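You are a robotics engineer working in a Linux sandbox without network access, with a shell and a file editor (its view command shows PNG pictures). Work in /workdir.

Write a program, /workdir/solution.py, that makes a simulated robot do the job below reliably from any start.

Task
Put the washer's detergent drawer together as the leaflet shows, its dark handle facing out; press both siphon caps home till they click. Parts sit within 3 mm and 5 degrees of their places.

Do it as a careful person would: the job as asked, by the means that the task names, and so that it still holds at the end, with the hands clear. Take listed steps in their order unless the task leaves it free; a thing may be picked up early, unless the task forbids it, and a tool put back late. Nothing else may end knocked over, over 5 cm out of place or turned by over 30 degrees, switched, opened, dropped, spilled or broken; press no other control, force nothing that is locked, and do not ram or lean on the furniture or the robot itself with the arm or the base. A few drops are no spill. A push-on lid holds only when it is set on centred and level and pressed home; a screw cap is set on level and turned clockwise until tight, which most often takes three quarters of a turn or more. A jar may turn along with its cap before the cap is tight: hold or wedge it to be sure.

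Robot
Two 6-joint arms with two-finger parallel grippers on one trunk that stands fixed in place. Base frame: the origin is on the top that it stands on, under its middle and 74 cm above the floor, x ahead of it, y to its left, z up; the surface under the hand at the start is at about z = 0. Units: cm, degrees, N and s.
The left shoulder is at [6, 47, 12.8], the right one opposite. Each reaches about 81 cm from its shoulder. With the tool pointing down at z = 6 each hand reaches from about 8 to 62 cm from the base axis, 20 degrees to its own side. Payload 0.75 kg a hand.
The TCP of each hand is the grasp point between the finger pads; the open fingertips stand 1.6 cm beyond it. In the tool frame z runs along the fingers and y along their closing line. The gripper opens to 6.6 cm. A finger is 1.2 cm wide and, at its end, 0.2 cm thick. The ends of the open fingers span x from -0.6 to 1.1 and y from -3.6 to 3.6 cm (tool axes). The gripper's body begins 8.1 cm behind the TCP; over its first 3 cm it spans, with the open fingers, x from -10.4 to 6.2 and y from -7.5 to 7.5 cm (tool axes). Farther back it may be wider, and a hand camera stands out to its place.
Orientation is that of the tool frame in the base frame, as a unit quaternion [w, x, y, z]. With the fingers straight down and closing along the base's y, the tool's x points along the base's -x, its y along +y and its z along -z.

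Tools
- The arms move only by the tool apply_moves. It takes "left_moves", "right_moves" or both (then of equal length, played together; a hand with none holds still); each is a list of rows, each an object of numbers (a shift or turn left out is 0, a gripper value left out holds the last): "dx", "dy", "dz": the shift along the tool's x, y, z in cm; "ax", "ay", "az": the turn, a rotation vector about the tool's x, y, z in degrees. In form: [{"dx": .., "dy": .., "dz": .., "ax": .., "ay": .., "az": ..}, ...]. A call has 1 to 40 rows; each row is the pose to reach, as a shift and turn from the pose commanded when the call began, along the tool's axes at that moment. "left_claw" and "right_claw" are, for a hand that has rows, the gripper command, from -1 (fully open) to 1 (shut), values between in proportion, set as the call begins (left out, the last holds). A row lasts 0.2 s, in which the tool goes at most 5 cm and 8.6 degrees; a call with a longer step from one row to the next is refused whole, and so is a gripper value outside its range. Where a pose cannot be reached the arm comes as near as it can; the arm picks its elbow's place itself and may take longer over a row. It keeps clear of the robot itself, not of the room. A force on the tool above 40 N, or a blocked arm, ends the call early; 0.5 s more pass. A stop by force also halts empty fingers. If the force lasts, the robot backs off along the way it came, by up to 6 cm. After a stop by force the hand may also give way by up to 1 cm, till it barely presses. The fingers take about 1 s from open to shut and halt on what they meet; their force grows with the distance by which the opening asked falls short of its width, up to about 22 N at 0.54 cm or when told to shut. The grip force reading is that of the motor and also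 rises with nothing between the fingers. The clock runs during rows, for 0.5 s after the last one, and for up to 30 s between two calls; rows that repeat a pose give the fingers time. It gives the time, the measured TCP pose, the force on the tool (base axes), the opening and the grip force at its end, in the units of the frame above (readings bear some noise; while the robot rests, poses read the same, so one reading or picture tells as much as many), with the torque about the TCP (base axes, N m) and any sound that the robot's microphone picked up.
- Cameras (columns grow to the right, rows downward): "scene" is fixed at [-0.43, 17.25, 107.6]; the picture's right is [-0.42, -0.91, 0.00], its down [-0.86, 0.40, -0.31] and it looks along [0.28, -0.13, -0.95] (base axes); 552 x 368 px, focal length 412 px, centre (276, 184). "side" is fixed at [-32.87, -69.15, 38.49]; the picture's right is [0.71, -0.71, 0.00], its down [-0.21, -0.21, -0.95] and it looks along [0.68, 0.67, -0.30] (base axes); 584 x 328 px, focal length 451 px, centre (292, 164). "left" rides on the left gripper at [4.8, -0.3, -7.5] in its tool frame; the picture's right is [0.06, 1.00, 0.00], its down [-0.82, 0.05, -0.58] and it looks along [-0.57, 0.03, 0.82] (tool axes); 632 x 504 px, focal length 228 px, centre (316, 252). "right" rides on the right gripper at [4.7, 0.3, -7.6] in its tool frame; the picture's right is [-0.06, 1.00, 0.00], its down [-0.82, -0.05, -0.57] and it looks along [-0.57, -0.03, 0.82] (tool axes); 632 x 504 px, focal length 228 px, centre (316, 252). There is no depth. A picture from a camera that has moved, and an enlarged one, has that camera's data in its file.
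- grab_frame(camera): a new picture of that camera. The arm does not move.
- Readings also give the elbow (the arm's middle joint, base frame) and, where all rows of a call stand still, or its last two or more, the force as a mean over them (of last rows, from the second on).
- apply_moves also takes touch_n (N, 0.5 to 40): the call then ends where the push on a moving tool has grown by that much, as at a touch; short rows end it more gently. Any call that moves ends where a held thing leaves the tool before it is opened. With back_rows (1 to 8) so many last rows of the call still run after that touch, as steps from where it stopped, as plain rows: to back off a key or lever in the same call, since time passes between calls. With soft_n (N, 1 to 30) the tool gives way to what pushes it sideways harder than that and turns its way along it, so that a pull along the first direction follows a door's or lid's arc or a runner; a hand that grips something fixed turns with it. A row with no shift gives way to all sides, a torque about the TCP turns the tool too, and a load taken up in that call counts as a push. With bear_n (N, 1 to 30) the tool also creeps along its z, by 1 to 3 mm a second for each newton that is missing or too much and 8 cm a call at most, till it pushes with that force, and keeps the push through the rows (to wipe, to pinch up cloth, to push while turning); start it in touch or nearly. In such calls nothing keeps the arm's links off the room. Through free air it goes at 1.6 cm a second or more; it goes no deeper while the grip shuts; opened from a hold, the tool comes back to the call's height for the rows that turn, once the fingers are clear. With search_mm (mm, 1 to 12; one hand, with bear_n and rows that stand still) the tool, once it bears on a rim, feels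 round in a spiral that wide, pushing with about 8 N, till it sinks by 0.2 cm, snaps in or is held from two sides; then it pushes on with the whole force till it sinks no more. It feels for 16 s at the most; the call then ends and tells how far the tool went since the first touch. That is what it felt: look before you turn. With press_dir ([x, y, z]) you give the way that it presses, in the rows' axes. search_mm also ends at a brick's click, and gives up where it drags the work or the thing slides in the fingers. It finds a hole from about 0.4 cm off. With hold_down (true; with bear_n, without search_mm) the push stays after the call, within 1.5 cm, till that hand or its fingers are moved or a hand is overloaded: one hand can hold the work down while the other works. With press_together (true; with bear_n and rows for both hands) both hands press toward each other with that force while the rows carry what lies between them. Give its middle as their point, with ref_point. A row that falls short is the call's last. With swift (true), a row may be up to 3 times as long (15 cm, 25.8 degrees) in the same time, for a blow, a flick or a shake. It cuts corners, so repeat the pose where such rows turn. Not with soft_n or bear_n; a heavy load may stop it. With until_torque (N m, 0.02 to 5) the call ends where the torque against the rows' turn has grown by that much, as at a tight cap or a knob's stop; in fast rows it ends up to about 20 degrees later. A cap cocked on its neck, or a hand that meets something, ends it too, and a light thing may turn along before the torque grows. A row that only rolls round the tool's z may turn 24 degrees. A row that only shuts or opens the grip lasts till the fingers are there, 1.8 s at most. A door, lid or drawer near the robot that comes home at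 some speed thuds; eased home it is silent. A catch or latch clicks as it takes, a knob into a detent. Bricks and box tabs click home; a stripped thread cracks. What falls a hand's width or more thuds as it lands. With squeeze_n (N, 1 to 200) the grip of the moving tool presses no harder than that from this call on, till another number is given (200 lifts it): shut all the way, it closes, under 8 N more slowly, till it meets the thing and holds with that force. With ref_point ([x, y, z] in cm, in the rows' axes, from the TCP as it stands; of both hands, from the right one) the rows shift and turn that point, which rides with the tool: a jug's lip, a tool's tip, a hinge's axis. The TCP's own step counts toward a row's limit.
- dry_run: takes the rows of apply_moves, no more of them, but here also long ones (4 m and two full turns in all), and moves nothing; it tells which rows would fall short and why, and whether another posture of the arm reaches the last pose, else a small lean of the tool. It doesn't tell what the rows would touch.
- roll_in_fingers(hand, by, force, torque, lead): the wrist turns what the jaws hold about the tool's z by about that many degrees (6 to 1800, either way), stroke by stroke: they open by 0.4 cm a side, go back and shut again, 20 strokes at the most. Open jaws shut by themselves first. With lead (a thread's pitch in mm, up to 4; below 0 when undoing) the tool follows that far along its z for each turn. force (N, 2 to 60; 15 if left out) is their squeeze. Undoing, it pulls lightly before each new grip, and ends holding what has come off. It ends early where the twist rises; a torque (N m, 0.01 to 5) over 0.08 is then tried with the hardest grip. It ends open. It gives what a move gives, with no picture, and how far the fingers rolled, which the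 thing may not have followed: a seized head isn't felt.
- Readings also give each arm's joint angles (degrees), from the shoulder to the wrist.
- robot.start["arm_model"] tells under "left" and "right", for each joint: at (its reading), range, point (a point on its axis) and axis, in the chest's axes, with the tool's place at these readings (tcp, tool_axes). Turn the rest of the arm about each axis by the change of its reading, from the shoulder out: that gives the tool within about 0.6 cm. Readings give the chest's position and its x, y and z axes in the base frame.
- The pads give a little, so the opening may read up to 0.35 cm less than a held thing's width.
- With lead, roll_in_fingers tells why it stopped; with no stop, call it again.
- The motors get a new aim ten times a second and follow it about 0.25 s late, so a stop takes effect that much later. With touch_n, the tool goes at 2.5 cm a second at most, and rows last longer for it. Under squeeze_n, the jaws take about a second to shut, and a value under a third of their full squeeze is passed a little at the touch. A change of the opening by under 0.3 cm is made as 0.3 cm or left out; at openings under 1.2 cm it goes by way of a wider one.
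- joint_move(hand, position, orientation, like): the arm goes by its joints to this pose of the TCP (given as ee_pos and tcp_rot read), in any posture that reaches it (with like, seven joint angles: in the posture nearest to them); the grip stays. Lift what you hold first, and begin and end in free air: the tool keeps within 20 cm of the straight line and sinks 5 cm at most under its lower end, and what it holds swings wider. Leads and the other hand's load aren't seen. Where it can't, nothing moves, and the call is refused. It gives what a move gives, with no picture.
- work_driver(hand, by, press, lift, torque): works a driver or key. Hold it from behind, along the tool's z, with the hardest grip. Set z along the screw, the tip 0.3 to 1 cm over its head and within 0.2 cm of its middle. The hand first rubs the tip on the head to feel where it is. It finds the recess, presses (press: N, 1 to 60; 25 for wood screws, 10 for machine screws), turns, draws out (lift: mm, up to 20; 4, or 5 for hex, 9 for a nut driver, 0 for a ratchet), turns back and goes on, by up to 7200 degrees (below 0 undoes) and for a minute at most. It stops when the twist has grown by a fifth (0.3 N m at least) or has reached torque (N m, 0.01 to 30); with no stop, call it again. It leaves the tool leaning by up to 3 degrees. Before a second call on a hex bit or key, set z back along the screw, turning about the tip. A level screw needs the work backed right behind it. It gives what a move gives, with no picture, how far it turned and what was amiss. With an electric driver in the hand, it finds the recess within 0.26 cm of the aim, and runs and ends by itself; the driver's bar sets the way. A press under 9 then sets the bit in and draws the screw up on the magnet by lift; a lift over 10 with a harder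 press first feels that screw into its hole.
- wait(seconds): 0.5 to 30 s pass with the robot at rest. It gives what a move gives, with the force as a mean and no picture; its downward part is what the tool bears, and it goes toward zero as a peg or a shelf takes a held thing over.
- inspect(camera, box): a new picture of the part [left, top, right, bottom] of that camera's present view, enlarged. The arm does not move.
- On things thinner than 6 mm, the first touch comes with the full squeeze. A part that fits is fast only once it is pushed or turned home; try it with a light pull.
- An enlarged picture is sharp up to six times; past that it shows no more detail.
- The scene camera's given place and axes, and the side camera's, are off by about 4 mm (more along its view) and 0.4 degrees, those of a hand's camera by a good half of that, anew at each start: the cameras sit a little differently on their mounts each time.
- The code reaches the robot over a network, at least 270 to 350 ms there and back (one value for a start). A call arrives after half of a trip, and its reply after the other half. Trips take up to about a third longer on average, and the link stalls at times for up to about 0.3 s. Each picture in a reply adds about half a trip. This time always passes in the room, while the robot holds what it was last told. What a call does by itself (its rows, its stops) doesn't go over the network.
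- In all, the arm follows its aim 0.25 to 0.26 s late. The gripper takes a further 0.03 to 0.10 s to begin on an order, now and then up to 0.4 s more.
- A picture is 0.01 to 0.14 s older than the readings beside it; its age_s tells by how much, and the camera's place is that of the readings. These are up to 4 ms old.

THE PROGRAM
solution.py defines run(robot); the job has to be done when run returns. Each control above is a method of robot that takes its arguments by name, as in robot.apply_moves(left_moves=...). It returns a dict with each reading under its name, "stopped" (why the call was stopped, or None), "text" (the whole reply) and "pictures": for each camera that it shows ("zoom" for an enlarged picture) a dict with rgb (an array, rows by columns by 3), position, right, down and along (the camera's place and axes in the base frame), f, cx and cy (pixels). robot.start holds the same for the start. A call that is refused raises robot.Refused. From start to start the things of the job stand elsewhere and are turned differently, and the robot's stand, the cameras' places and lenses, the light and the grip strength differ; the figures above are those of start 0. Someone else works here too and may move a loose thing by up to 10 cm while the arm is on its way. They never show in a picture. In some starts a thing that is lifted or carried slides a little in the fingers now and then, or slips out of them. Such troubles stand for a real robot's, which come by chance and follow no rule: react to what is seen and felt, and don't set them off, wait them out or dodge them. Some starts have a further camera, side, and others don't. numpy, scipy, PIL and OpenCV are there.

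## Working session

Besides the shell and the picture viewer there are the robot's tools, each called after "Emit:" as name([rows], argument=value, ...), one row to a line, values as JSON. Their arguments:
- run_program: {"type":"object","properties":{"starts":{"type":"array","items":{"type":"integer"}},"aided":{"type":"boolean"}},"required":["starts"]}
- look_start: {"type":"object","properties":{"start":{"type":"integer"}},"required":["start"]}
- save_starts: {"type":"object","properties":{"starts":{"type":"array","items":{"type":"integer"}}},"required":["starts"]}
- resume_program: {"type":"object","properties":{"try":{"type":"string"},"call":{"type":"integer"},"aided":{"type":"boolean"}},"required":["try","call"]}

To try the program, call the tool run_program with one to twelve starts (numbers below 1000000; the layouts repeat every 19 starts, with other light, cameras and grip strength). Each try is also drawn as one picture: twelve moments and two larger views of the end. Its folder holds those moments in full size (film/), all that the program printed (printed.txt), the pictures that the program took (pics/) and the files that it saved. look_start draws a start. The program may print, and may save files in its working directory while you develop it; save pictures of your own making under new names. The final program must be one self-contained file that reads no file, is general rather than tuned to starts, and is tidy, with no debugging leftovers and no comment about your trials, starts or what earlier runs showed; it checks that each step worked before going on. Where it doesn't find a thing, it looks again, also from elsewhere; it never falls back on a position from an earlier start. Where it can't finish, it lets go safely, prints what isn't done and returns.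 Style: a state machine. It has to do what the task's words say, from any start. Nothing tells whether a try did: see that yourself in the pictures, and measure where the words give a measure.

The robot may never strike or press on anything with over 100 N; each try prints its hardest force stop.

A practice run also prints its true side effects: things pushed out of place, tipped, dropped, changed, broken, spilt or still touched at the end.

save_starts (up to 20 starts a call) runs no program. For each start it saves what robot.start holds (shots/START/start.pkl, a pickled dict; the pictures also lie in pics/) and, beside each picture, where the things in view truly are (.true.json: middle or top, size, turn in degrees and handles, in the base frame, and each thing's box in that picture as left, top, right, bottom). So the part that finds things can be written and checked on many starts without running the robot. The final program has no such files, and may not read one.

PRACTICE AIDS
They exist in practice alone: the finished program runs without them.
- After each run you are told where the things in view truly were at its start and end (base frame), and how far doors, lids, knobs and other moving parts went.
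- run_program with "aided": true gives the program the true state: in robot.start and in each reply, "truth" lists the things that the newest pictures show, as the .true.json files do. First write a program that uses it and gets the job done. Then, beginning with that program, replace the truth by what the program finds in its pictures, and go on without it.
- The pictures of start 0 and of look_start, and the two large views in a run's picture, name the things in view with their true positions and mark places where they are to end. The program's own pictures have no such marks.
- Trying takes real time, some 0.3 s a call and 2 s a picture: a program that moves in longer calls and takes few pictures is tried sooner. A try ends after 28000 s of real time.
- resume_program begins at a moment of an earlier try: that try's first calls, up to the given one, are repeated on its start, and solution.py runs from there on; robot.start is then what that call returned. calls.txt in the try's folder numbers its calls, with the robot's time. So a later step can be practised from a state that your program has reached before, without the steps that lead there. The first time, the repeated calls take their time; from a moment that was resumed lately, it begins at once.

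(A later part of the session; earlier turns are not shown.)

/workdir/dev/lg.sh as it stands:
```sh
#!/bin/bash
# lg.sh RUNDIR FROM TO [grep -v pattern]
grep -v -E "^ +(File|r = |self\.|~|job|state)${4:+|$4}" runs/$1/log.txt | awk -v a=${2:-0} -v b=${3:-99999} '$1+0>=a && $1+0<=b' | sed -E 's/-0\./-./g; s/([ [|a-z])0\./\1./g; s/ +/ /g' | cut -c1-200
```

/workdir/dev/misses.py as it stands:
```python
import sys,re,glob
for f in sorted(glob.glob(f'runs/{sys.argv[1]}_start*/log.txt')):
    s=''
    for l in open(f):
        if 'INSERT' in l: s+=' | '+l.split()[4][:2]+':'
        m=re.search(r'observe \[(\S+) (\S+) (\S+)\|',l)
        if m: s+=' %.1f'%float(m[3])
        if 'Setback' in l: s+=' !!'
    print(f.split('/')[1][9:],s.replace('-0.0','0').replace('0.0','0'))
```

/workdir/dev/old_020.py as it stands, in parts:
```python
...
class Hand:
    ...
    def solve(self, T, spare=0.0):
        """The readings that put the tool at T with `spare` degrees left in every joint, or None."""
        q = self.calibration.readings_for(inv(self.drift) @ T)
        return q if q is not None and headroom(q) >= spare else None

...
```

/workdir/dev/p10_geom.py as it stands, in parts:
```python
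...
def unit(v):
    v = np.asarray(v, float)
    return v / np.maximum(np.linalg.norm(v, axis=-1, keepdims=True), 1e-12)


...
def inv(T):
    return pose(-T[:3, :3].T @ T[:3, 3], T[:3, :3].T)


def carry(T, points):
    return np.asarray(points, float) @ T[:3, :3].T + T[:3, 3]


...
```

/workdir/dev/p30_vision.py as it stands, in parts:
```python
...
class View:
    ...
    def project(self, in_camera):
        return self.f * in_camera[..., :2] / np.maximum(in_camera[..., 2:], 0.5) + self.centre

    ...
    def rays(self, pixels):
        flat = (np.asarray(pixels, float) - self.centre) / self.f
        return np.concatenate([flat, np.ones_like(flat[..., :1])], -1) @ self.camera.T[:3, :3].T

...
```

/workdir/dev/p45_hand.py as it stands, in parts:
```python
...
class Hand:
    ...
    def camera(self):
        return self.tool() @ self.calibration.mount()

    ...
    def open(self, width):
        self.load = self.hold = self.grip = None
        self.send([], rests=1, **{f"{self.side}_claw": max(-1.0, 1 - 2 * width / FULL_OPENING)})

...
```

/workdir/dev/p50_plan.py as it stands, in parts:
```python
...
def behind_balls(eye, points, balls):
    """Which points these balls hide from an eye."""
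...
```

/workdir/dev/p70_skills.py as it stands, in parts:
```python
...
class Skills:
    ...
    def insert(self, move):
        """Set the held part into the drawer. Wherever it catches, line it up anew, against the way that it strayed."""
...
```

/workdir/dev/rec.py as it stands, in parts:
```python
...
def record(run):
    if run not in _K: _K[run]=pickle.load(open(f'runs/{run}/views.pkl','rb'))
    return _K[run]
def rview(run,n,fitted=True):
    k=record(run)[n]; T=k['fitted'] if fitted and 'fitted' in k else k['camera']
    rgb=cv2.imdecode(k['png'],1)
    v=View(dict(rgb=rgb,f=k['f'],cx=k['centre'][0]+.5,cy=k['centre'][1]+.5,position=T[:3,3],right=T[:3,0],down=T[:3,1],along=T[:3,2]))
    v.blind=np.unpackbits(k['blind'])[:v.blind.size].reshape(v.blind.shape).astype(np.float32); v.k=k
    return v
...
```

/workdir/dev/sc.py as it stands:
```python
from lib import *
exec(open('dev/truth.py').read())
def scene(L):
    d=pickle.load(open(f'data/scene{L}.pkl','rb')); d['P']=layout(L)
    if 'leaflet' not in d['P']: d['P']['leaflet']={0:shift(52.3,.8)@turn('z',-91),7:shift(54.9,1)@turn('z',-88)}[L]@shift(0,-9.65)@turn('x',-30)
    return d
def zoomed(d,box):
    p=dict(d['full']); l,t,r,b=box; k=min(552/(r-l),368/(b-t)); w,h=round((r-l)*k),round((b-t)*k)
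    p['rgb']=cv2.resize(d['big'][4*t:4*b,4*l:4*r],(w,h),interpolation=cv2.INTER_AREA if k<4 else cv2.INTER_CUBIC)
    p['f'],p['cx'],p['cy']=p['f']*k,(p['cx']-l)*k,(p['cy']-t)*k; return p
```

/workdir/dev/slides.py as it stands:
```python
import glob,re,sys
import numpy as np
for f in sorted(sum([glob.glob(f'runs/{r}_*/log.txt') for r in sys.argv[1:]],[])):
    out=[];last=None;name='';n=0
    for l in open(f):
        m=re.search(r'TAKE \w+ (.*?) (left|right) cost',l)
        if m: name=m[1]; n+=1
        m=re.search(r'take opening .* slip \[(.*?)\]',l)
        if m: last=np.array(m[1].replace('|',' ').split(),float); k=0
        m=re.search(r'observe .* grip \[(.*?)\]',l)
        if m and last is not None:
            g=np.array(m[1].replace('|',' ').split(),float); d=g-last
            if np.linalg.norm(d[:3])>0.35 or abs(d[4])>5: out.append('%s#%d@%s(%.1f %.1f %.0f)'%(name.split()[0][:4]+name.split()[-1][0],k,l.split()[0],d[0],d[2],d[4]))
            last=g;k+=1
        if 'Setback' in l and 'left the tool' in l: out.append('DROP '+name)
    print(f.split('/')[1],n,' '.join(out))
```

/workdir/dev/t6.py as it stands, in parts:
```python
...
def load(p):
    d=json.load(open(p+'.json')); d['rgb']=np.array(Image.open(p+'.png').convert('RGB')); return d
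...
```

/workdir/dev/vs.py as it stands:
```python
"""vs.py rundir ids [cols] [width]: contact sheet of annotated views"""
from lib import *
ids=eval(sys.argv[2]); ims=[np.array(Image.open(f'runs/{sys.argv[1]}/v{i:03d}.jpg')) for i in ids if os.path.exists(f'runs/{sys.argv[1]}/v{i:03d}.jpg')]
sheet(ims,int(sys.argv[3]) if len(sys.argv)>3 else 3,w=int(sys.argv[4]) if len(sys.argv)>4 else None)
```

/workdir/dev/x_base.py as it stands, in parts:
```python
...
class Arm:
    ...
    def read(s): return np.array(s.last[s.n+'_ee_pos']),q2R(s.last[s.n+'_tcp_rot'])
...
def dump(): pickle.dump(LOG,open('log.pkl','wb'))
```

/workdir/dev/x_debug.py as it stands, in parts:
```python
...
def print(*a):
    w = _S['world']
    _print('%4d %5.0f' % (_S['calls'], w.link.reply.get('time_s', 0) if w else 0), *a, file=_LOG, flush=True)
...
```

Emit:
run_program(starts=[77,79,80,89,91,92,93,81,90,94,86,78])

```text
start 77: the program ran to its end; ended at 1072 s after 510 calls; force stops 0; side effects: none; picture: runs/025_start77/film.png
truly, at the start (base frame, cm): detergent drawer body middle [23.5, -0.2, 2.2], turned -81.0 degrees; divider wall middle [24.3, 27.0, 3.7], turned -110.0 degrees; divider wall middle [21.2, 18.5, 3.7], turned -110.0 degrees; liquid gate middle [22.7, 22.8, 3.7], turned -110.0 degrees; softener insert middle [20.2, -37.7, 2.9], turned -6.0 degrees; bleach insert middle [-1.2, -17.5, 2.9], turned 96.0 degrees; drawer fascia middle [13.5, -24.5, 3.0], turned -90.0 degrees; blue siphon cap middle [6.6, -10.5, 1.1], turned -29.0 degrees; green siphon cap middle [28.0, -21.5, 1.1], turned -174.0 degrees; slotted holder middle [22.7, 22.8, 1.1], turned -110.0 degrees
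truly, at the end (base frame, cm): detergent drawer body middle [23.6, -0.3, 2.2], turned -82.0 degrees; divider wall middle [25.1, -2.9, 3.3], turned 98.0 degrees; divider wall middle [24.2, 2.5, 3.3], turned -82.0 degrees; liquid gate middle [24.8, 5.6, 3.3], turned -172.0 degrees; softener insert middle [20.6, -0.7, 3.3], turned -82.0 degrees; bleach insert middle [21.4, -6.2, 3.3], turned 98.0 degrees; drawer fascia middle [13.5, -1.8, 3.8], turned -81.0 degrees; blue siphon cap middle [30.7, 0.7, 3.2], turned -66.0 degrees; green siphon cap middle [31.5, -4.7, 3.2], turned -57.0 degrees; slotted holder middle [22.7, 22.8, 1.1], turned -110.0 degrees
calls 510 real 1540 seated 8

start 79: the program ran to its end; ended at 1734 s after 991 calls; force stops 0; side effects: none; picture: runs/025_start79/film.png
truly, at the start (base frame, cm): detergent drawer body middle [32.4, 1.2, 2.2], turned 87.0 degrees; divider wall middle [33.2, 24.5, 3.7], turned -87.0 degrees; divider wall middle [33.6, 15.5, 3.7], turned -87.0 degrees; liquid gate middle [33.4, 20.0, 3.7], turned -87.0 degrees; softener insert middle [39.4, -13.7, 2.9], turned -175.0 degrees; bleach insert middle [30.6, -18.6, 2.9], turned -66.0 degrees; drawer fascia middle [11.5, -27.6, 3.0], turned -9.0 degrees; blue siphon cap middle [26.8, -32.1, 1.1], turned 149.0 degrees; green siphon cap middle [42.6, -26.1, 1.1], turned 12.0 degrees; slotted holder middle [33.4, 20.0, 1.1], turned -87.0 degrees; leaflet middle [56.8, -1.6, 13.3], turned -91.0 degrees
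truly, at the end (base frame, cm): detergent drawer body middle [32.4, 1.2, 2.2], turned 86.0 degrees; divider wall middle [31.2, -1.4, 3.3], turned 86.0 degrees; divider wall middle [31.5, 4.0, 3.3], turned 86.0 degrees; liquid gate middle [30.0, -4.5, 3.3], turned 176.0 degrees; softener insert middle [35.3, 1.0, 3.3], turned 86.0 degrees; bleach insert middle [35.6, 6.5, 3.3], turned -94.0 degrees; drawer fascia middle [16.7, -22.5, 1.1], turned -16.0 degrees; blue siphon cap middle [25.1, 1.7, 3.2], turned -75.0 degrees; green siphon cap middle [25.5, 7.2, 3.2], turned -64.0 degrees; slotted holder middle [33.2, 20.5, 1.1], turned -87.0 degrees
calls 991 real 2516 seated 7

start 80: the program ran to its end; ended at 1127 s after 536 calls; force stops 0; side effects: none; picture: runs/025_start80/film.png
truly, at the start (base frame, cm): detergent drawer body middle [22.7, -3.0, 2.2], turned -172.0 degrees; divider wall middle [31.5, 24.8, 3.7], turned -70.0 degrees; divider wall middle [34.5, 16.3, 3.7], turned -70.0 degrees; liquid gate middle [33.0, 20.5, 3.7], turned -70.0 degrees; softener insert middle [41.9, -19.8, 2.9], turned -36.0 degrees; bleach insert middle [38.4, -38.9, 2.9], turned 119.0 degrees; drawer fascia middle [25.3, -19.8, 3.0], turned 11.0 degrees; blue siphon cap middle [46.8, -38.0, 1.1], turned -129.0 degrees; green siphon cap middle [36.6, -29.7, 1.1], turned 104.0 degrees; leaflet middle [59.2, 3.9, 13.3], turned -89.0 degrees; slotted holder middle [33.0, 20.5, 1.1], turned -70.0 degrees
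truly, at the end (base frame, cm): detergent drawer body middle [22.8, -3.5, 2.2], turned -173.0 degrees; divider wall middle [25.6, -4.3, 3.3], turned 7.0 degrees; divider wall middle [20.2, -5.0, 3.3], turned -173.0 degrees; liquid gate middle [28.7, -4.9, 3.3], turned -83.0 degrees; softener insert middle [22.4, -0.6, 3.3], turned 7.0 degrees; bleach insert middle [17.0, -1.3, 3.3], turned -173.0 degrees; drawer fascia middle [21.5, 6.5, 3.8], turned -173.0 degrees; blue siphon cap middle [23.7, -10.7, 3.2], turned -16.0 degrees; green siphon cap middle [18.2, -11.4, 3.2], turned 123.0 degrees; slotted holder middle [32.9, 20.6, 1.1], turned -70.0 degrees
calls 536 real 1615 seated 8

start 89: the program ran to its end; ended at 1160 s after 540 calls; force stops 0; side effects: none; picture: runs/025_start89/film.png
truly, at the start (base frame, cm): detergent drawer body middle [32.9, -5.6, 2.2], turned -83.0 degrees; divider wall middle [34.7, 25.6, 3.7], turned -125.0 degrees; divider wall middle [29.6, 18.2, 3.7], turned -125.0 degrees; liquid gate middle [32.1, 21.9, 3.7], turned -125.0 degrees; softener insert middle [54.8, -31.8, 2.9], turned -58.0 degrees; bleach insert middle [44.7, -24.6, 2.9], turned 167.0 degrees; drawer fascia middle [23.7, -27.0, 3.0], turned 139.0 degrees; blue siphon cap middle [46.4, 11.3, 1.1], turned -29.0 degrees; green siphon cap middle [44.9, -31.8, 1.1], turned 21.0 degrees; slotted holder middle [32.1, 21.9, 1.1], turned -125.0 degrees; leaflet middle [62.8, 0.1, 13.3], turned -86.0 degrees
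truly, at the end (base frame, cm): detergent drawer body middle [31.9, -2.4, 2.2], turned -89.0 degrees; divider wall middle [33.1, -5.0, 3.3], turned 91.0 degrees; divider wall middle [32.9, 0.3, 3.3], turned -89.0 degrees; liquid gate middle [33.9, 3.4, 3.3], turned -179.0 degrees; softener insert middle [29.0, -2.4, 3.3], turned 91.0 degrees; bleach insert middle [29.1, -7.7, 3.3], turned 91.0 degrees; drawer fascia middle [21.8, -2.5, 3.8], turned -89.0 degrees; blue siphon cap middle [39.2, -2.2, 3.2], turned 67.0 degrees; green siphon cap middle [39.3, -7.7, 3.2], turned -35.0 degrees; slotted holder middle [32.1, 21.9, 1.1], turned -125.0 degrees
calls 540 real 1641 seated 8

start 91: the program ran to its end; ended at 510 s after 187 calls; force stops 0; side effects: none; picture: runs/025_start91/film.png
truly, at the start (base frame, cm): detergent drawer body middle [23.3, 6.0, 2.2], turned -89.0 degrees; divider wall middle [23.1, 32.5, 3.7], turned -84.0 degrees; divider wall middle [24.1, 23.6, 3.7], turned -84.0 degrees; liquid gate middle [23.6, 28.0, 3.7], turned -84.0 degrees; softener insert middle [33.2, -20.8, 2.9], turned -4.0 degrees; bleach insert middle [19.4, -12.5, 2.9], turned 141.0 degrees; drawer fascia middle [4.5, -19.8, 3.0], turned 51.0 degrees; blue siphon cap middle [27.8, -12.3, 1.1], turned 136.0 degrees; green siphon cap middle [15.6, -28.4, 1.1], turned -114.0 degrees; leaflet middle [49.2, 9.6, 13.3], turned -91.0 degrees; slotted holder middle [23.6, 28.0, 1.1], turned -84.0 degrees
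truly, at the end (base frame, cm): detergent drawer body middle [23.3, 6.0, 2.2], turned -89.0 degrees; divider wall middle [23.1, 32.5, 3.7], turned -84.0 degrees; divider wall middle [24.1, 23.6, 3.7], turned -84.0 degrees; liquid gate middle [23.6, 28.0, 3.7], turned -84.0 degrees; softener insert middle [33.2, -20.8, 2.9], turned -4.0 degrees; bleach insert middle [19.4, -12.5, 2.9], turned 141.0 degrees; drawer fascia middle [4.5, -19.8, 3.0], turned 51.0 degrees; blue siphon cap middle [27.8, -12.3, 1.1], turned 136.0 degrees; green siphon cap middle [15.6, -28.4, 1.1], turned -114.0 degrees; slotted holder middle [23.6, 28.0, 1.1], turned -84.0 degrees
calls 187 real 607 seated 0

start 92: the program ran to its end; ended at 1134 s after 545 calls; force stops 0; side effects: none; picture: runs/025_start92/film.png
truly, at the start (base frame, cm): detergent drawer body middle [38.4, -4.0, 2.2], turned -84.0 degrees; divider wall middle [28.0, 22.1, 3.7], turned -92.0 degrees; divider wall middle [27.8, 13.1, 3.7], turned -92.0 degrees; liquid gate middle [27.9, 17.6, 3.7], turned -92.0 degrees; softener insert middle [51.8, -39.8, 2.9], turned 141.0 degrees; bleach insert middle [30.2, -34.2, 2.9], turned -124.0 degrees; drawer fascia middle [27.4, -22.1, 3.0], turned -174.0 degrees; blue siphon cap middle [42.2, -26.9, 1.1], turned 52.0 degrees; green siphon cap middle [46.4, -18.2, 1.1], turned 178.0 degrees; slotted holder middle [27.9, 17.6, 1.1], turned -92.0 degrees; leaflet middle [62.8, -4.2, 13.3], turned -93.0 degrees
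truly, at the end (base frame, cm): detergent drawer body middle [35.0, -2.5, 2.2], turned -85.0 degrees; divider wall middle [35.9, 0.3, 3.3], turned -85.0 degrees; divider wall middle [36.2, -5.1, 3.3], turned 95.0 degrees; liquid gate middle [36.6, 3.3, 3.3], turned 5.0 degrees; softener insert middle [32.0, -2.8, 3.3], turned -85.0 degrees; bleach insert middle [32.4, -8.4, 3.3], turned -85.0 degrees; drawer fascia middle [24.9, -3.3, 3.8], turned -85.0 degrees; blue siphon cap middle [42.2, -2.0, 3.2], turned -79.0 degrees; green siphon cap middle [42.7, -7.5, 3.2], turned -84.0 degrees; slotted holder middle [27.8, 17.7, 1.1], turned -92.0 degrees
calls 545 real 1615 seated 8

start 93: the program ran to its end; ended at 1013 s after 486 calls; force stops 0; side effects: none; picture: runs/025_start93/film.png
truly, at the start (base frame, cm): detergent drawer body middle [32.8, -0.6, 2.2], turned 91.0 degrees; divider wall middle [29.8, 31.4, 3.7], turned -76.0 degrees; divider wall middle [32.0, 22.6, 3.7], turned -76.0 degrees; liquid gate middle [30.9, 27.0, 3.7], turned -76.0 degrees; softener insert middle [50.0, -16.1, 2.9], turned 13.0 degrees; bleach insert middle [61.2, -21.1, 2.9], turned 160.0 degrees; drawer fascia middle [24.0, -22.7, 3.0], turned 22.0 degrees; blue siphon cap middle [38.5, -29.4, 1.1], turned -15.0 degrees; green siphon cap middle [42.8, -15.3, 1.1], turned -71.0 degrees; slotted holder middle [30.9, 27.0, 1.1], turned -76.0 degrees; leaflet middle [62.2, 13.9, 13.3], turned -84.0 degrees
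truly, at the end (base frame, cm): detergent drawer body middle [32.9, -0.6, 2.2], turned 91.0 degrees; divider wall middle [32.0, -3.3, 3.3], turned 91.0 degrees; divider wall middle [31.8, 2.1, 3.3], turned 91.0 degrees; liquid gate middle [31.0, -6.4, 3.3], turned 1.0 degrees; softener insert middle [35.8, -0.5, 3.3], turned 91.0 degrees; bleach insert middle [35.7, 5.0, 3.3], turned -89.0 degrees; drawer fascia middle [43.0, -0.3, 3.8], turned 91.0 degrees; blue siphon cap middle [25.6, -0.7, 3.2], turned -75.0 degrees; green siphon cap middle [25.5, 4.8, 3.2], turned -67.0 degrees; slotted holder middle [30.6, 27.6, 1.1], turned -75.0 degrees
calls 486 real 1523 seated 8

start 81: the program ran to its end; ended at 1099 s after 513 calls; force stops 0; side effects: none; picture: runs/025_start81/film.png
truly, at the start (base frame, cm): detergent drawer body middle [36.2, 3.2, 2.2], turned -96.0 degrees; divider wall middle [40.1, 28.6, 3.7], turned -100.0 degrees; divider wall middle [38.6, 19.7, 3.7], turned -100.0 degrees; liquid gate middle [39.3, 24.1, 3.7], turned -100.0 degrees; softener insert middle [34.7, -13.4, 2.9], turned -97.0 degrees; bleach insert middle [32.7, -20.8, 2.9], turned 95.0 degrees; drawer fascia middle [23.5, -21.4, 3.0], turned -109.0 degrees; blue siphon cap middle [48.5, -22.8, 1.1], turned 62.0 degrees; green siphon cap middle [45.7, -11.8, 1.1], turned 114.0 degrees; slotted holder middle [39.3, 24.1, 1.1], turned -100.0 degrees; leaflet middle [64.4, 6.3, 13.3], turned -90.0 degrees
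truly, at the end (base frame, cm): detergent drawer body middle [36.6, 3.3, 2.2], turned -96.0 degrees; divider wall middle [37.9, 5.9, 3.3], turned -96.0 degrees; divider wall middle [37.4, 0.5, 3.3], turned -96.0 degrees; liquid gate middle [39.2, 8.8, 3.3], turned 174.0 degrees; softener insert middle [33.7, 3.7, 3.3], turned 84.0 degrees; bleach insert middle [33.1, -1.9, 3.3], turned -96.0 degrees; drawer fascia middle [26.6, 4.4, 3.8], turned -96.0 degrees; blue siphon cap middle [43.8, 2.6, 3.2], turned -99.0 degrees; green siphon cap middle [43.2, -2.9, 3.2], turned -76.0 degrees; slotted holder middle [39.3, 24.3, 1.1], turned -100.0 degrees
calls 513 real 1585 seated 8

start 90: the program ran to its end; ended at 1036 s after 484 calls; force stops 0; side effects: none; picture: runs/025_start90/film.png
truly, at the start (base frame, cm): detergent drawer body middle [28.9, 11.0, 2.2], turned -89.0 degrees; divider wall middle [27.7, 34.1, 3.7], turned -90.0 degrees; divider wall middle [27.7, 25.1, 3.7], turned -90.0 degrees; liquid gate middle [27.7, 29.6, 3.7], turned -90.0 degrees; softener insert middle [27.4, -7.0, 2.9], turned 158.0 degrees; bleach insert middle [7.4, -9.2, 2.9], turned -54.0 degrees; drawer fascia middle [34.8, -29.1, 3.0], turned 4.0 degrees; blue siphon cap middle [10.9, -17.6, 1.1], turned 46.0 degrees; green siphon cap middle [52.9, -21.8, 1.1], turned -163.0 degrees; leaflet middle [57.5, 9.2, 13.3], turned -86.0 degrees; slotted holder middle [27.7, 29.6, 1.1], turned -90.0 degrees
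truly, at the end (base frame, cm): detergent drawer body middle [28.9, 11.2, 2.2], turned -89.0 degrees; divider wall middle [29.9, 13.9, 3.3], turned -89.0 degrees; divider wall middle [29.9, 8.5, 3.3], turned -89.0 degrees; liquid gate middle [30.9, 16.9, 3.3], turned -179.0 degrees; softener insert middle [26.0, 11.2, 3.3], turned 91.0 degrees; bleach insert middle [26.0, 5.7, 3.3], turned -89.0 degrees; drawer fascia middle [18.8, 11.1, 3.8], turned -89.0 degrees; blue siphon cap middle [36.1, 11.3, 3.2], turned -81.0 degrees; green siphon cap middle [36.2, 5.8, 3.2], turned -50.0 degrees; slotted holder middle [27.7, 29.8, 1.1], turned -90.0 degrees
calls 484 real 1495 seated 8

start 94: the program ran to its end; ended at 1196 s after 560 calls; force stops 0; side effects: none; picture: runs/025_start94/film.png
truly, at the start (base frame, cm): detergent drawer body middle [24.3, -2.8, 2.2], turned 90.0 degrees; divider wall middle [14.4, 24.4, 3.7], turned -113.0 degrees; divider wall middle [10.9, 16.2, 3.7], turned -113.0 degrees; liquid gate middle [12.6, 20.3, 3.7], turned -113.0 degrees; softener insert middle [27.0, -18.5, 2.9], turned -86.0 degrees; bleach insert middle [29.5, -37.5, 2.9], turned 80.0 degrees; drawer fascia middle [16.5, -27.5, 3.0], turned -92.0 degrees; blue siphon cap middle [10.6, -21.8, 1.1], turned -132.0 degrees; green siphon cap middle [49.1, -28.9, 1.1], turned 97.0 degrees
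truly, at the end (base frame, cm): detergent drawer body middle [26.0, 0.4, 2.2], turned 91.0 degrees; divider wall middle [24.9, 3.1, 3.3], turned -89.0 degrees; divider wall middle [25.0, -2.3, 3.3], turned -89.0 degrees; liquid gate middle [24.1, -5.5, 3.3], turned 1.0 degrees; softener insert middle [29.0, 0.5, 3.3], turned -90.0 degrees; bleach insert middle [28.8, 6.0, 3.3], turned 91.0 degrees; drawer fascia middle [36.1, 0.7, 3.8], turned 91.0 degrees; blue siphon cap middle [18.8, 0.2, 3.2], turned -54.0 degrees; green siphon cap middle [18.6, 5.7, 3.2], turned -52.0 degrees; slotted holder middle [12.7, 20.5, 1.1], turned -114.0 degrees
calls 560 real 1769 seated 8

start 86: the program ran to its end; ended at 1166 s after 552 calls; force stops 0; side effects: none; picture: runs/025_start86/film.png
truly, at the start (base frame, cm): detergent drawer body middle [22.6, -0.9, 2.2], turned -98.0 degrees; divider wall middle [27.4, 21.6, 3.7], turned -92.0 degrees; divider wall middle [27.0, 12.6, 3.7], turned -92.0 degrees; liquid gate middle [27.2, 17.1, 3.7], turned -92.0 degrees; softener insert middle [54.8, -21.3, 2.9], turned -82.0 degrees; bleach insert middle [46.8, -32.7, 2.9], turned 155.0 degrees; drawer fascia middle [17.1, -29.5, 3.0], turned 166.0 degrees; blue siphon cap middle [41.4, 6.1, 1.1], turned 97.0 degrees; green siphon cap middle [31.5, -19.0, 1.1], turned 68.0 degrees; leaflet middle [55.5, 8.7, 13.3], turned -90.0 degrees; slotted holder middle [27.2, 17.1, 1.1], turned -92.0 degrees
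truly, at the end (base frame, cm): detergent drawer body middle [23.8, 0.2, 2.2], turned -104.0 degrees; divider wall middle [25.4, 2.5, 3.3], turned 76.0 degrees; divider wall middle [24.2, -2.7, 3.3], turned 76.0 degrees; liquid gate middle [27.1, 5.4, 3.3], turned -14.0 degrees; softener insert middle [20.9, 0.8, 3.3], turned -103.0 degrees; bleach insert middle [19.6, -4.5, 3.3], turned -104.0 degrees; drawer fascia middle [14.0, 2.6, 3.8], turned -104.0 degrees; blue siphon cap middle [30.8, -1.5, 3.2], turned 73.0 degrees; green siphon cap middle [29.5, -6.9, 3.2], turned -56.0 degrees; slotted holder middle [27.1, 17.5, 1.1], turned -92.0 degrees
calls 552 real 1700 seated 8

start 78: the program ran to its end; ended at 1437 s after 632 calls; force stops 0; side effects: none; picture: runs/025_start78/film.png
truly, at the start (base frame, cm): detergent drawer body middle [18.8, 2.9, 2.2], turned -94.0 degrees; divider wall middle [10.6, 26.3, 3.7], turned -63.0 degrees; divider wall middle [14.7, 18.3, 3.7], turned -63.0 degrees; liquid gate middle [12.6, 22.3, 3.7], turned -63.0 degrees; softener insert middle [4.6, -18.9, 2.9], turned -61.0 degrees; bleach insert middle [23.5, -17.1, 2.9], turned 39.0 degrees; drawer fascia middle [36.6, -27.9, 3.0], turned -174.0 degrees; blue siphon cap middle [13.8, -27.0, 1.1], turned -91.0 degrees; green siphon cap middle [30.5, -15.2, 1.1], turned 92.0 degrees; leaflet middle [44.1, 3.0, 13.3], turned -90.0 degrees; slotted holder middle [12.6, 22.3, 1.1], turned -63.0 degrees
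truly, at the end (base frame, cm): detergent drawer body middle [19.8, 2.4, 2.2], turned -107.0 degrees; divider wall middle [21.6, 4.7, 3.3], turned -107.0 degrees; divider wall middle [20.0, -0.5, 3.3], turned -107.0 degrees; liquid gate middle [23.5, 7.2, 3.3], turned -17.0 degrees; softener insert middle [17.0, 3.1, 3.3], turned -107.0 degrees; bleach insert middle [15.3, -2.0, 3.3], turned 73.0 degrees; drawer fascia middle [10.2, 5.4, 3.8], turned -107.0 degrees; blue siphon cap middle [26.8, 0.2, 3.2], turned -69.0 degrees; green siphon cap middle [25.1, -5.0, 3.2], turned -69.0 degrees; slotted holder middle [12.6, 22.3, 1.1], turned -64.0 degrees
calls 632 real 2082 seated 8
```

```bash
cd /workdir; cat > dev/sb.sh <<'E'
for d in runs/$1_*; do echo "== ${d##*start}"; grep -E "Setback|Not done|REFUSED|reply|Error|shove" $d/log.txt | grep -v "snap" | sed -E 's/ +/ /g; s/the commanded pose is now.*//' | cut -c1-150; done
E
bash dev/sb.sh 025; python dev/slides.py 025; python dev/misses.py 025 | sed -E 's/\| (bl|gr): [0-9.]+ [0-9.]+ [0-9.]+ [01]\.[0-9] //g; s/\| (ri|le|ga|fa): [0-9.]+ [0-9.]+ [0-9.]+ -?0(\.[012])?( |$)//g; s/\| (so|bl): [0-9.]+ [0-9.]+ [0-9.]+ [0-9.]+ [0-9.]+ -?0(\.[0123])? //g' | cut -c1-200
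```

```text
== 77
 379 790 Setback: the bleach insert is not where it was.
== 78
 377 835 Setback: the right hand does not get to its aim.
 454 1009 TAKE shove drawer left cost 5.0 lean 0>0
== 79
 480 993 reply apply_moves {'stopped in row 9 (right hand)': 'the held thing left the tool; 
 480 996 Setback: the right arm was stopped: stopped in row 9 (right hand): the held thing left the tool; 
 553 1104 Setback: cannot find the fascia.
 628 1212 Setback: cannot find the fascia.
 709 1326 Setback: cannot find the fascia.
 774 1426 Setback: cannot find the fascia.
 848 1531 Setback: cannot find the fascia.
 918 1628 Setback: cannot find the fascia.
 989 1732 Setback: cannot find the fascia.
 991 1734 Not done: the fascia is not in.
== 80
 171 371 Setback: the green cap is not where it was.
== 81
== 86
 463 966 TAKE shove drawer left cost 1.8 lean 0>0
== 89
 218 478 TAKE shove drawer left cost 1.7 lean 0>0
== 90
== 91
 35 82 Setback: the drawer has moved.
 57 145 Setback: the drawer has moved.
 78 204 Setback: the drawer has moved.
 100 267 Setback: the drawer has moved.
 122 326 Setback: the drawer has moved.
 143 386 Setback: the drawer has moved.
 165 449 Setback: the drawer has moved.
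 185 507 Setback: the drawer has moved.
 187 510 Not done: the blue cap is not in; the green cap is not in; the right divider is not in; the left divider is not in; the gate is not in; the s
== 92
 221 466 TAKE shove drawer right cost 1.3 lean 0>0
== 93
== 94
 281 613 TAKE shove drawer right cost 0.8 lean 0>0
025_start77 11 leftd#0@242(0.2 -0.4 -1)
025_start78 14 
025_start79 10 righd#0@230(-0.1 -0.5 -0) DROP fascia
025_start80 11 righd#0@248(-0.1 0.3 -0)
025_start81 10 righd#2@246(-0.2 -0.5 1) leftd#0@282(-0.0 -1.1 -0)
025_start86 12 righd#0@224(0.0 -0.6 -1) leftd#0@277(0.1 -0.6 -0) gateg#0@320(-0.3 0.2 0)
025_start89 11 
025_start90 9 
025_start91 0 
025_start92 11 
025_start93 8 
025_start94 12 
77  0 !! 
78  !! 
79  !! !! !! !! !! !! !! !!
80  !! 
81  0 
86  
89  0 
90  
91  !! !! !! !! !! !! !! !!
92  | fa: 6.7 4.6 2.9 2.6 4.8 2.9 -0.1
93  
94  0 1.8 0 
```

```bash
cd /workdir; bash dev/lg.sh 025_start79 465 486 'confirm dra'; bash dev/lg.sh 025_start91 0 60 ; bash dev/lg.sh 025_start78 345 400 'confirm dra' | cut -c1-170
```

```text
 467 965 look fascia [ 11.9 -27. 171.2] drift [-.04 -.20 -.24|-.1 .1 -.0] 160:r fa.72
 467 965 examine fascia [ 11.9 -27. -8.8] 
 467 965 TAKE park fascia right cost 4.0 lean 24>24
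 471 977 look fascia [ 11.8 -26.7 -8.7] drift [-.07 .04 -.22|-.0 -.1 -.0] 161:r fa.78
 473 980 look fascia [ 11.6 -26.7 -8.7] drift [-.07 .04 -.28|-.0 -.0 -.0] 162:r fa.75
 478 990 take opening 2.08 slip [.03 .00 -.01|.0 .1 .0] 
 480 993 reply apply_moves {'stopped in row 9 (right hand)': 'the held thing left the tool; the commanded pose is now the measured one'} stopped in row 9 (right hand): the held thing left the tool; th
 480 996 !! touch_down the right arm was stopped: stopped in row 9 (right hand): the held thing left the tool; the commanded pose is now the measured one 
 480 996 Setback: the right arm was stopped: stopped in row 9 (right hand): the held thing left the tool; the commanded pose is now the measured one.
 481 997 set_command right [ .01 . . -.09 -.11 .13] None 
 483 1000 get_clear right None 
 1 1 set_command left [-.01 .52 .24 -.01 .06 -.01] None 
 5 15 set_command right [ .03 .01 .07 . -.08 .03] None 
 8 20 confirm drawer True [ 24.6 7. -89.2] 2:s dr.67
 9 20 confirm fascia True [ 4.5 -18.6 50.9] 3:s fa.86
 10 20 confirm softener insert True [ 33.4 -19.8 -4.2] 4:s so.94
 11 20 confirm bleach insert True [ 19.6 -11.5 141.1] 5:s bl.97
 12 20 confirm gate True [23.8 29.1 7.1] 6:s ga.92
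 13 20 confirm blue cap True [ 28. -11.3 135.6] 7:s bl.94
 14 20 confirm green cap True [ 15.8 -27.3 65.7] 8:s gr.96
 16 20 confirm right divider True [24.3 24.6 6.5] 10:s ri.78
 18 20 confirm left divider True [23.3 33.6 6.5] 12:s le.94
 22 40 learn left [1.23 -.74 -.19|.9 1.1 5.2] 14:l dr.98
 25 50 learn left [.01 -.58 -.84|-.1 .5 .2] 15:l dr.93
 29 64 learn left [-.18 -.07 -.03|-.3 -.1 .1] 16:l dr.97
 31 71 learn left [-.03 -.23 .03|-.1 .1 .2] 17:l dr.96
 33 77 learn left [-.01 .10 .06|-.2 .0 -.1] 18:l dr.89
 35 82 confirm drawer False [ 24.6 7. -89.2] 19:s dr.50
 35 82 Setback: the drawer has moved.
 37 82 confirm drawer False [ 24.6 7. -89.2] 21:s dr.50
 39 82 confirm drawer True [ 24.6 7. -89.1] 23:s dr.72
 42 97 learn left [-.13 .03 .04|.2 .1 .2] 24:l dr.94
 45 107 learn left [.01 -.50 -.72|-.0 .4 .0] 25:l dr.95
 48 117 learn left [-.29 .07 -.00|-.6 .4 .1] 26:l dr.94
 51 127 learn left [.24 -.03 .09|-.2 -.2 -.2] 27:l dr.99
 54 136 learn left [-.16 -.27 -.04|.0 -.2 -.2] 28:l dr.95
 57 145 confirm drawer False [ 24.6 7. -89.1] 29:s dr.50
 57 145 Setback: the drawer has moved.
 59 145 confirm drawer False [ 24.6 7. -89.1] 31:s dr.50
 345 759 at [.05 .11 -.04|.2 -.2 .1] [ 1. . 12.]
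 346 761 at [.11 .12 -.04|.4 -.4 .1] [ 1. -1. 12.]
 348 761 observe [-.13 .02 -.02|.7 -.4 .3] grip [-.17 -.02 .27|-.0 .7 -.0] dr [ 20.4 3. -94.9] q.68 115:l dr.85 ga.51 | 116:r dr.76 ga.81
 353 769 release True [-.01 .02 -.02|-.2 .0 -.1] q.64 117:l dr.92 ga.68 | 118:r dr.81 ga.61
 359 785 confirm softener insert True [ 4.8 -17.9 118.4] 121:s so.98
 359 785 TAKE park softener insert right cost 8.4 lean 36>36
 363 798 look softener insert [ 4.7 -17.9 118.5] drift [-.05 .00 -.10|-.1 .2 .1] 122:r so.96
 365 801 look softener insert [ 4.8 -17.9 118.7] drift [-.00 .02 -.04|-.2 .2 .2] 123:r so.93
 368 808 take opening .30 slip [.01 .00 -.08|.0 -.2 .0] 
 377 835 !! touch_down the right hand does not get to its aim 
 377 835 Setback: the right hand does not get to its aim.
 379 839 get_clear right softener insert 
 390 881 touch_down 
 398 897 confirm softener insert True [27.1 22.6 78.2] 128:s so.97
 398 897 TAKE seat softener insert left cost 2.2 lean 24>23
```

```bash
cd /workdir; for d in runs/02[245]_*; do grep -A12 "TAKE .* fascia" $d/log.txt | grep -E "TAKE .* fascia|take opening" | awk '/TAKE/{l=$NF} /opening/{printf "%s:%s ", l,$5}'; done; echo; python dev/vs.py 025_start91 "2,19,23" 3 600
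```

```text
12>12:1.73 36>36:1.73 0>0:1.71 46>46:1.71 1>0:1.73 0>0:1.72 0>0:1.97 46>47:1.73 13>12:1.74 12>12:1.73 1>0:1.72 25>24:1.72 1>0:1.72 46>46:2.07 12>12:1.74 0>0:1.72 0>0:1.98 12>12:1.72 0>0:1.73 46>46:2.08 35>36:1.74 1>0:1.72 46>46:1.72 13>12:1.73 36>35:2.07 24>25:1.71 24>25:1.73 24>24:1.71 0>0:1.71 0>0:1.98 12>12:1.71 12>12:1.72 36>37:1.72 1>0:1.70 46>45:1.70 24>24:2.08 1>0:1.71 12>12:1.73 0>0:1.72 36>36:2.06 12>12:1.72 24>24:1.72 1>1:1.73 12>12:1.73 0>0:1.72 0>0:2.00 12>12:1.72 
```

View /workdir/tmp/a.png

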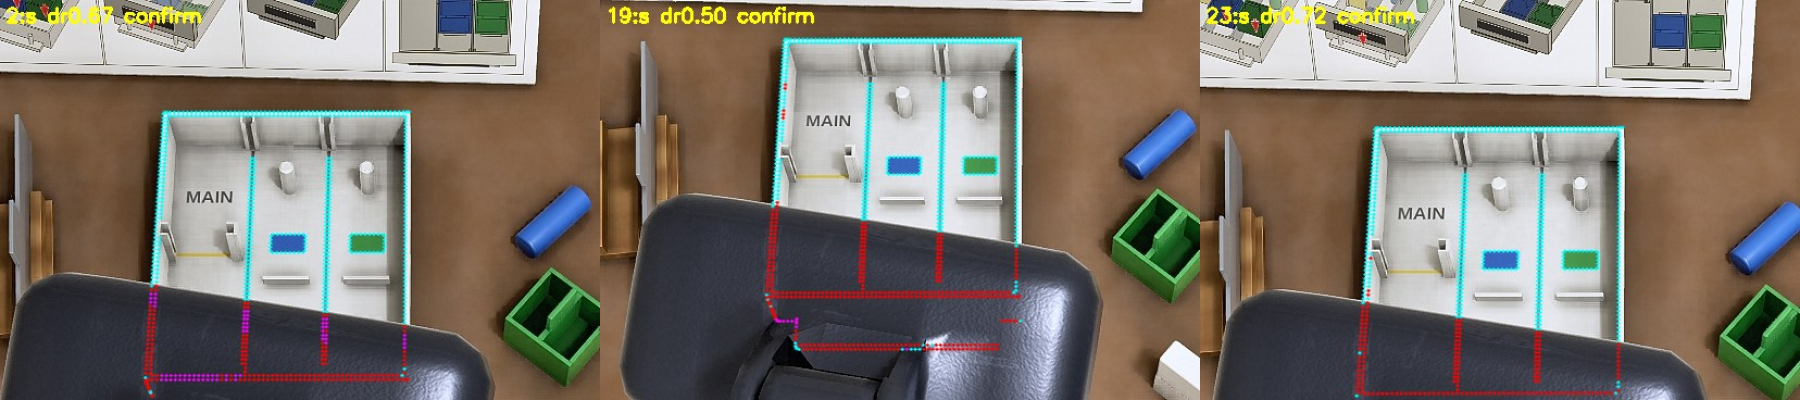

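```bash
cd /workdir; python - <<'E'
import sys; sys.path.insert(0,'dev')
from rec import *
ims=[]
for d in sorted(glob.glob('runs/02[45]_*')):
    k=pickle.load(open(d+'/views.pkl','rb'))[1]; im=cv2.imdecode(k['png'],1)[...,::-1]
    print(d[9:],k['camera'][:3,3].round(1),end='; ')
    im=cv2.resize(np.ascontiguousarray(im),(310,215),interpolation=cv2.INTER_AREA); cv2.putText(im,d[14:],(5,20),0,0.6,(0,255,255),2); ims.append(im)
cv2.imwrite('tmp/a.png',np.vstack([np.hstack(ims[i:i+6]) for i in range(0,24,6)]))
E
cat dev/t17.py
```

```text
start57 [-12.5   9.8 103.7]; start59 [-18.9   1.1 104.6]; start62 [-10.4 -35.8  84.8]; start63 [ 4.2 -3.4 95.7]; start64 [-18.7  20.4 138.9]; start65 [  4.   18.3 105. ]; start66 [ -0.1   0.4 101.9]; start67 [-14.3  14.7 131. ]; start68 [ -2.4  -1.7 103. ]; start69 [  7.    0.8 103.9]; start71 [ 39.    2.4 103.2]; start75 [ 19.2 -13.9 107.4]; start77 [-14.   -6.8 110.4]; start78 [-14.   -4.8 106.1]; start79 [ -2.4  -6.9 101.6]; start80 [ 44.1   2.1 142. ]; start81 [ 2.6  2.6 98.9]; start86 [-9.9 -2.1 64.8]; start89 [ 44.4  -4.4 108.5]; start90 [ 16.3 -11.3 137.4]; start91 [-25.4  -3.7 100.9]; start92 [  1.3 -20.1 102.7]; start93 [ 28.7  19.3 105.1]; start94 [-17.9   3.9 107.6]; from sc import *
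class Fake:
    def __init__(s,d,L):
        s.d=d; s.n=0; s.start=dict(d['reply']); st=pickle.load(open(f'shots/{L}/start.pkl','rb'))
        s.start['pictures']=dict(st['pictures'],scene=d['full'])
    def grab_frame(s,camera): s.n+=1; return dict(s.start,pictures={'scene':s.d['full']})
    def inspect(s,camera,box): s.n+=1; return dict(s.start,pictures={'zoom':zoomed(s.d,box)})
_bf=best_fit
def best_fit(pairs,*a,**k):
    q=_bf(pairs,*a,**k); Q.append('%s%.2f'%(pairs[0][1].name[:2],q[0]))
    if q[0]<0.72 or (L==0 and 'dr' in Q[-1]): ims.append(draw(pairs[0][0],[Edges(*pairs[0],a[2]).search(4)],1,f'{L} {Q[-1]}'))
    return q
import lib; lib.best_fit=best_fit
ims=[]
for L in eval(sys.argv[1]):
    d=scene(L); P=d['P']; t0=time.time(); r=Fake(d,L); w=World(r); Q=[]; miss=w.survey(); s=''
    for t in w.known(w.holder):
        names=[n for n in P if 'divider' in n] if 'divider' in t.name else [t.name]
        e=min(np.linalg.norm(carry(P[n],t.shape.middle)-t.middle()) for n in names); a=place_of(t,t.T)[2]-place_of(t,P[names[0]])[2]; a=wrap(a) if t.name in('drawer','leaflet') else wrap(2*a)/2
        if e>2 or abs(a)>2 : s+=' %s %.1f %.0f'%(t.name,e,a)
    print(L,' '.join(Q).replace('0.','.'),[m.name for m in miss],s,r.n,'%.0fs'%(time.time()-t0))
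sheet(ims[:12],4,w=470)
```

View /workdir/tmp/a.png

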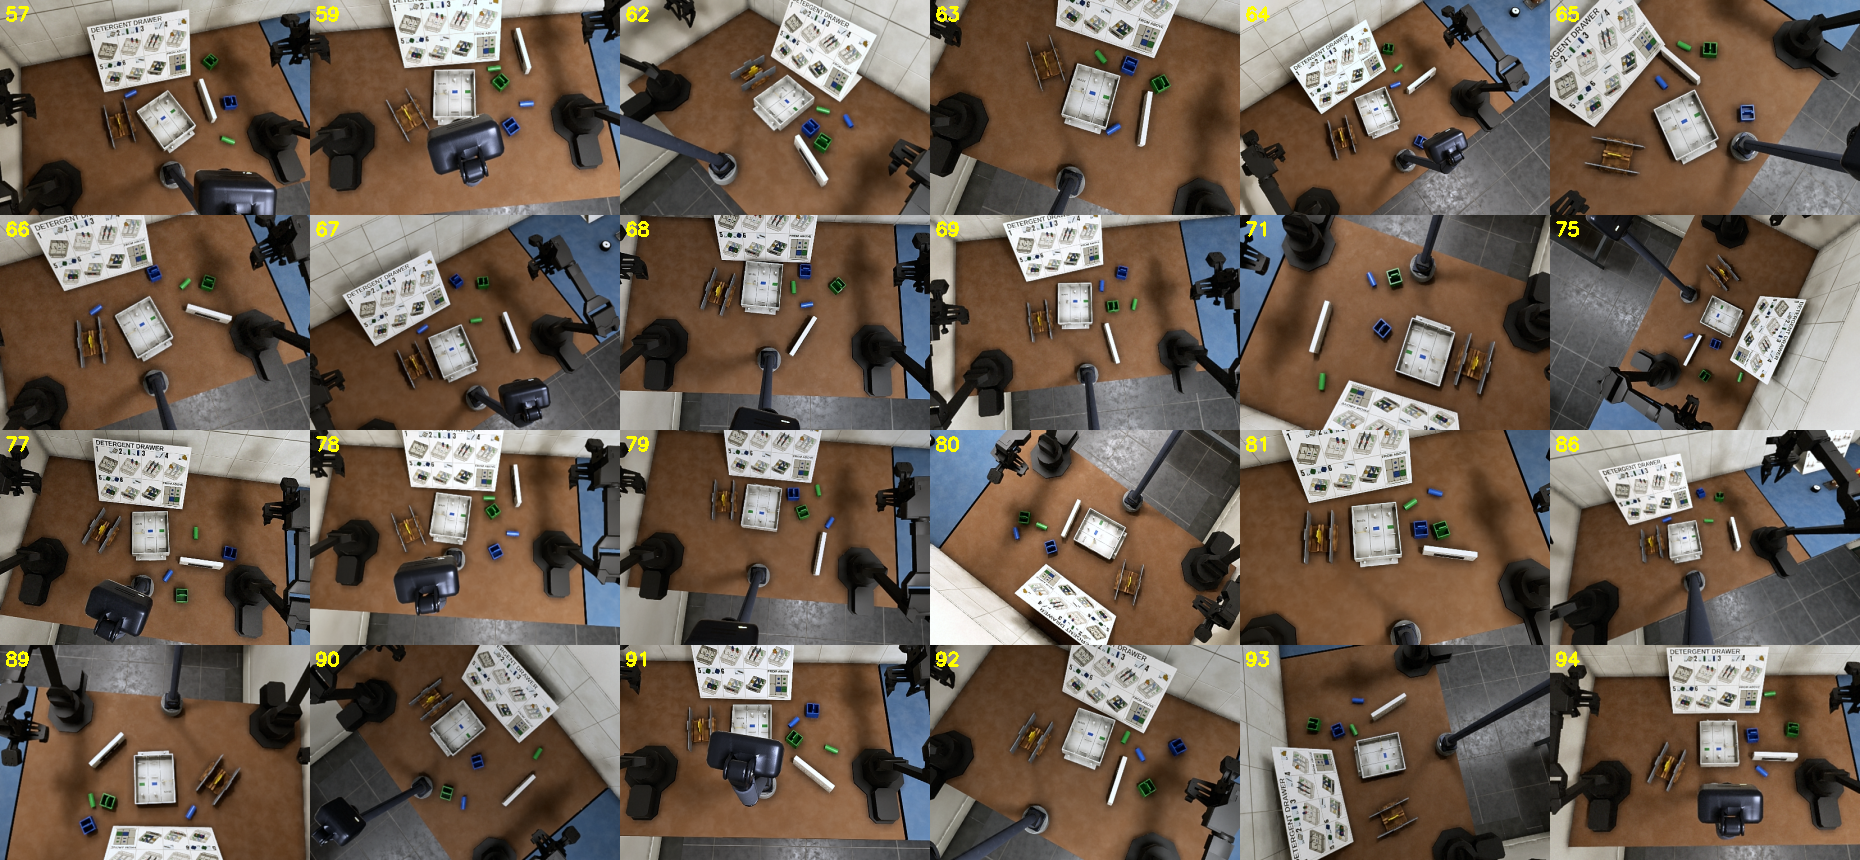

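```bash
cd /workdir; cat > dev/t42.py <<'E'
from rec import *
V={}
for d in sorted(glob.glob('runs/02[45]_*')):
    s=int(d[14:])
    if s in (57,59,64,67,77,78,91,94,75,90,62,65,68,79,86,93): V[s]=rview(d[5:],1,False); _K=None
pickle.dump(V,open('tmp/V.pkl','wb')) if 0 else None
G=np.stack(np.meshgrid(np.arange(-22,8,.5),np.arange(-12,12,.5),np.arange(6,90,1.),indexing='ij'),-1).reshape(-1,3)
bad=np.zeros(len(G)); seen=np.zeros(len(G))
for s,v in V.items():
    r,g,b=np.moveaxis(v.soft,-1,0); wood=((r>1.35*b)&(r>55))|(v.soft.min(2)>150); wood=cv2.morphologyEx(wood.astype(np.float32),cv2.MORPH_OPEN,np.ones((7,7)))
    c=carry(inv(v.camera.T),G); u=v.project(c); ins=(c[:,2]>3)&(u>0).all(1)&(u<v.size-1).all(1)
    bad[ins]+=wood[u[ins,1].astype(int),u[ins,0].astype(int)]; seen+=ins
ok=(bad==0)&(seen>=5)
for z in range(6,90,4):
    p=G[ok&(G[:,2]==z)]
    if len(p): print(z,len(p),p[:,:2].min(0),p[:,:2].max(0))
E
python dev/t42.py
```

```text
6 203 [-5. -4.] [3.5 5. ]
10 123 [-3.  -3.5] [3.  3.5]
14 61 [-4.5 -2.5] [1.5 2.5]
18 32 [-6.  -1.5] [-1.  1.]
22 27 [-7.  -0.5] [-3.   1.5]
26 32 [-9.5 -1. ] [-4.   1.5]
30 39 [-10.5  -1. ] [-5.5  1.5]
34 49 [-11.5  -2.5] [-7.   1.5]
38 58 [-12.5  -2.5] [-7.5  1.5]
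42 68 [-14.  -3.] [-9.  2.]
46 95 [-15.5  -3. ] [-8.   2.5]
50 120 [-16.  -3.] [-7.  3.]
54 130 [-16.5  -3. ] [-8.5  5. ]
58 170 [-17.   -3.5] [-8.5  5. ]
62 207 [-17.   -3.5] [-8.5  5. ]
66 207 [-17.  -4.] [-9.  5.]
70 151 [-17.   -3.5] [-10.    4.5]
74 84 [-17.   -3.5] [-10.5   3. ]
78 42 [-17.5  -2.5] [-11.5   1. ]
82 14 [-17.   -0.5] [-12.5   1.5]
86 3 [-18.5  -4.5] [-7.5  2. ]
```

```bash
cd /workdir; cat > dev/t42.py <<'E'
from rec import *
B=np.array([[-0.3*z+2.2,0,z,2.0] for z in range(6,58,2)])
exec(open('tmp/head.py').read())
ims=[]
for d in sorted(glob.glob('runs/02[45]_*')):
    s=int(d[14:])
    if s not in (57,59,64,67,77,78,91,94,75,90,68,79): continue
    v=rview(d[5:],1,False); h,w=v.blind.shape; grid=np.stack(np.meshgrid(np.arange(w),np.arange(h)),-1).reshape(-1,2); eye=v.camera.T[:3,3]
    m=behind_balls(eye,eye+200*v.rays(grid),B).reshape(h,w).astype(np.uint8); im=np.ascontiguousarray((255*(v.rgb.clip(0,255)/255)**.7).astype(np.uint8))
    cv2.drawContours(im,cv2.findContours(m,cv2.RETR_LIST,cv2.CHAIN_APPROX_NONE)[0],-1,(255,255,0),1); cv2.putText(im,str(s),(5,25),0,0.8,(0,255,255),2)
    ims.append(cv2.resize(im,(450,310),interpolation=cv2.INTER_AREA)[...,::-1])
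cv2.imwrite('tmp/a.png',np.vstack([np.hstack(ims[i:i+4]) for i in range(0,12,4)]))
E
python - <<'E'
import sys; sys.path.insert(0,'/workdir/dev')
from rec import *
P={'024_start59':(463-310,142),'024_start64':(1446-1240,149),'024_start67':(524-310,396-215),'025_start77':(120,601-430),'025_start78':(426-310,578-430),'025_start91':(744-620,755-645),'025_start94':(1730-1550,803-645),'024_start57':(235,193)}
A=np.zeros((3,3));b=np.zeros(3);L=[]
for r,u in P.items():
    v=rview(r,1,False); d=unit(v.rays(np.array(u)*v.size/(310,215))); e=v.camera.T[:3,3]; M=np.eye(3)-np.outer(d,d); A+=M; b+=M@e; L.append((M,e))
p=np.linalg.solve(A,b); print(p,[(M@(p-e)).round(1) for M,e in L])
E
echo "B=np.r_[B,[[x,y,62,4] for x in (-10,-6) for y in (-5,0,5)]]" > tmp/head.py; python dev/t42.py
```

```text
[-12.55   0.13  70.63] [array([ 0.2, -0.7,  0. ]), array([ 0.2, -0.5,  0.2]), array([ 0.1,  0.8, -0.2]), array([-1.1,  1. ,  0.1]), array([-0.4, -1.1, -0.2]), array([ 1.2, -0.3,  0.4]), array([-0.1,  0. , -0. ]), array([-0. ,  0.8, -0.3])]
```

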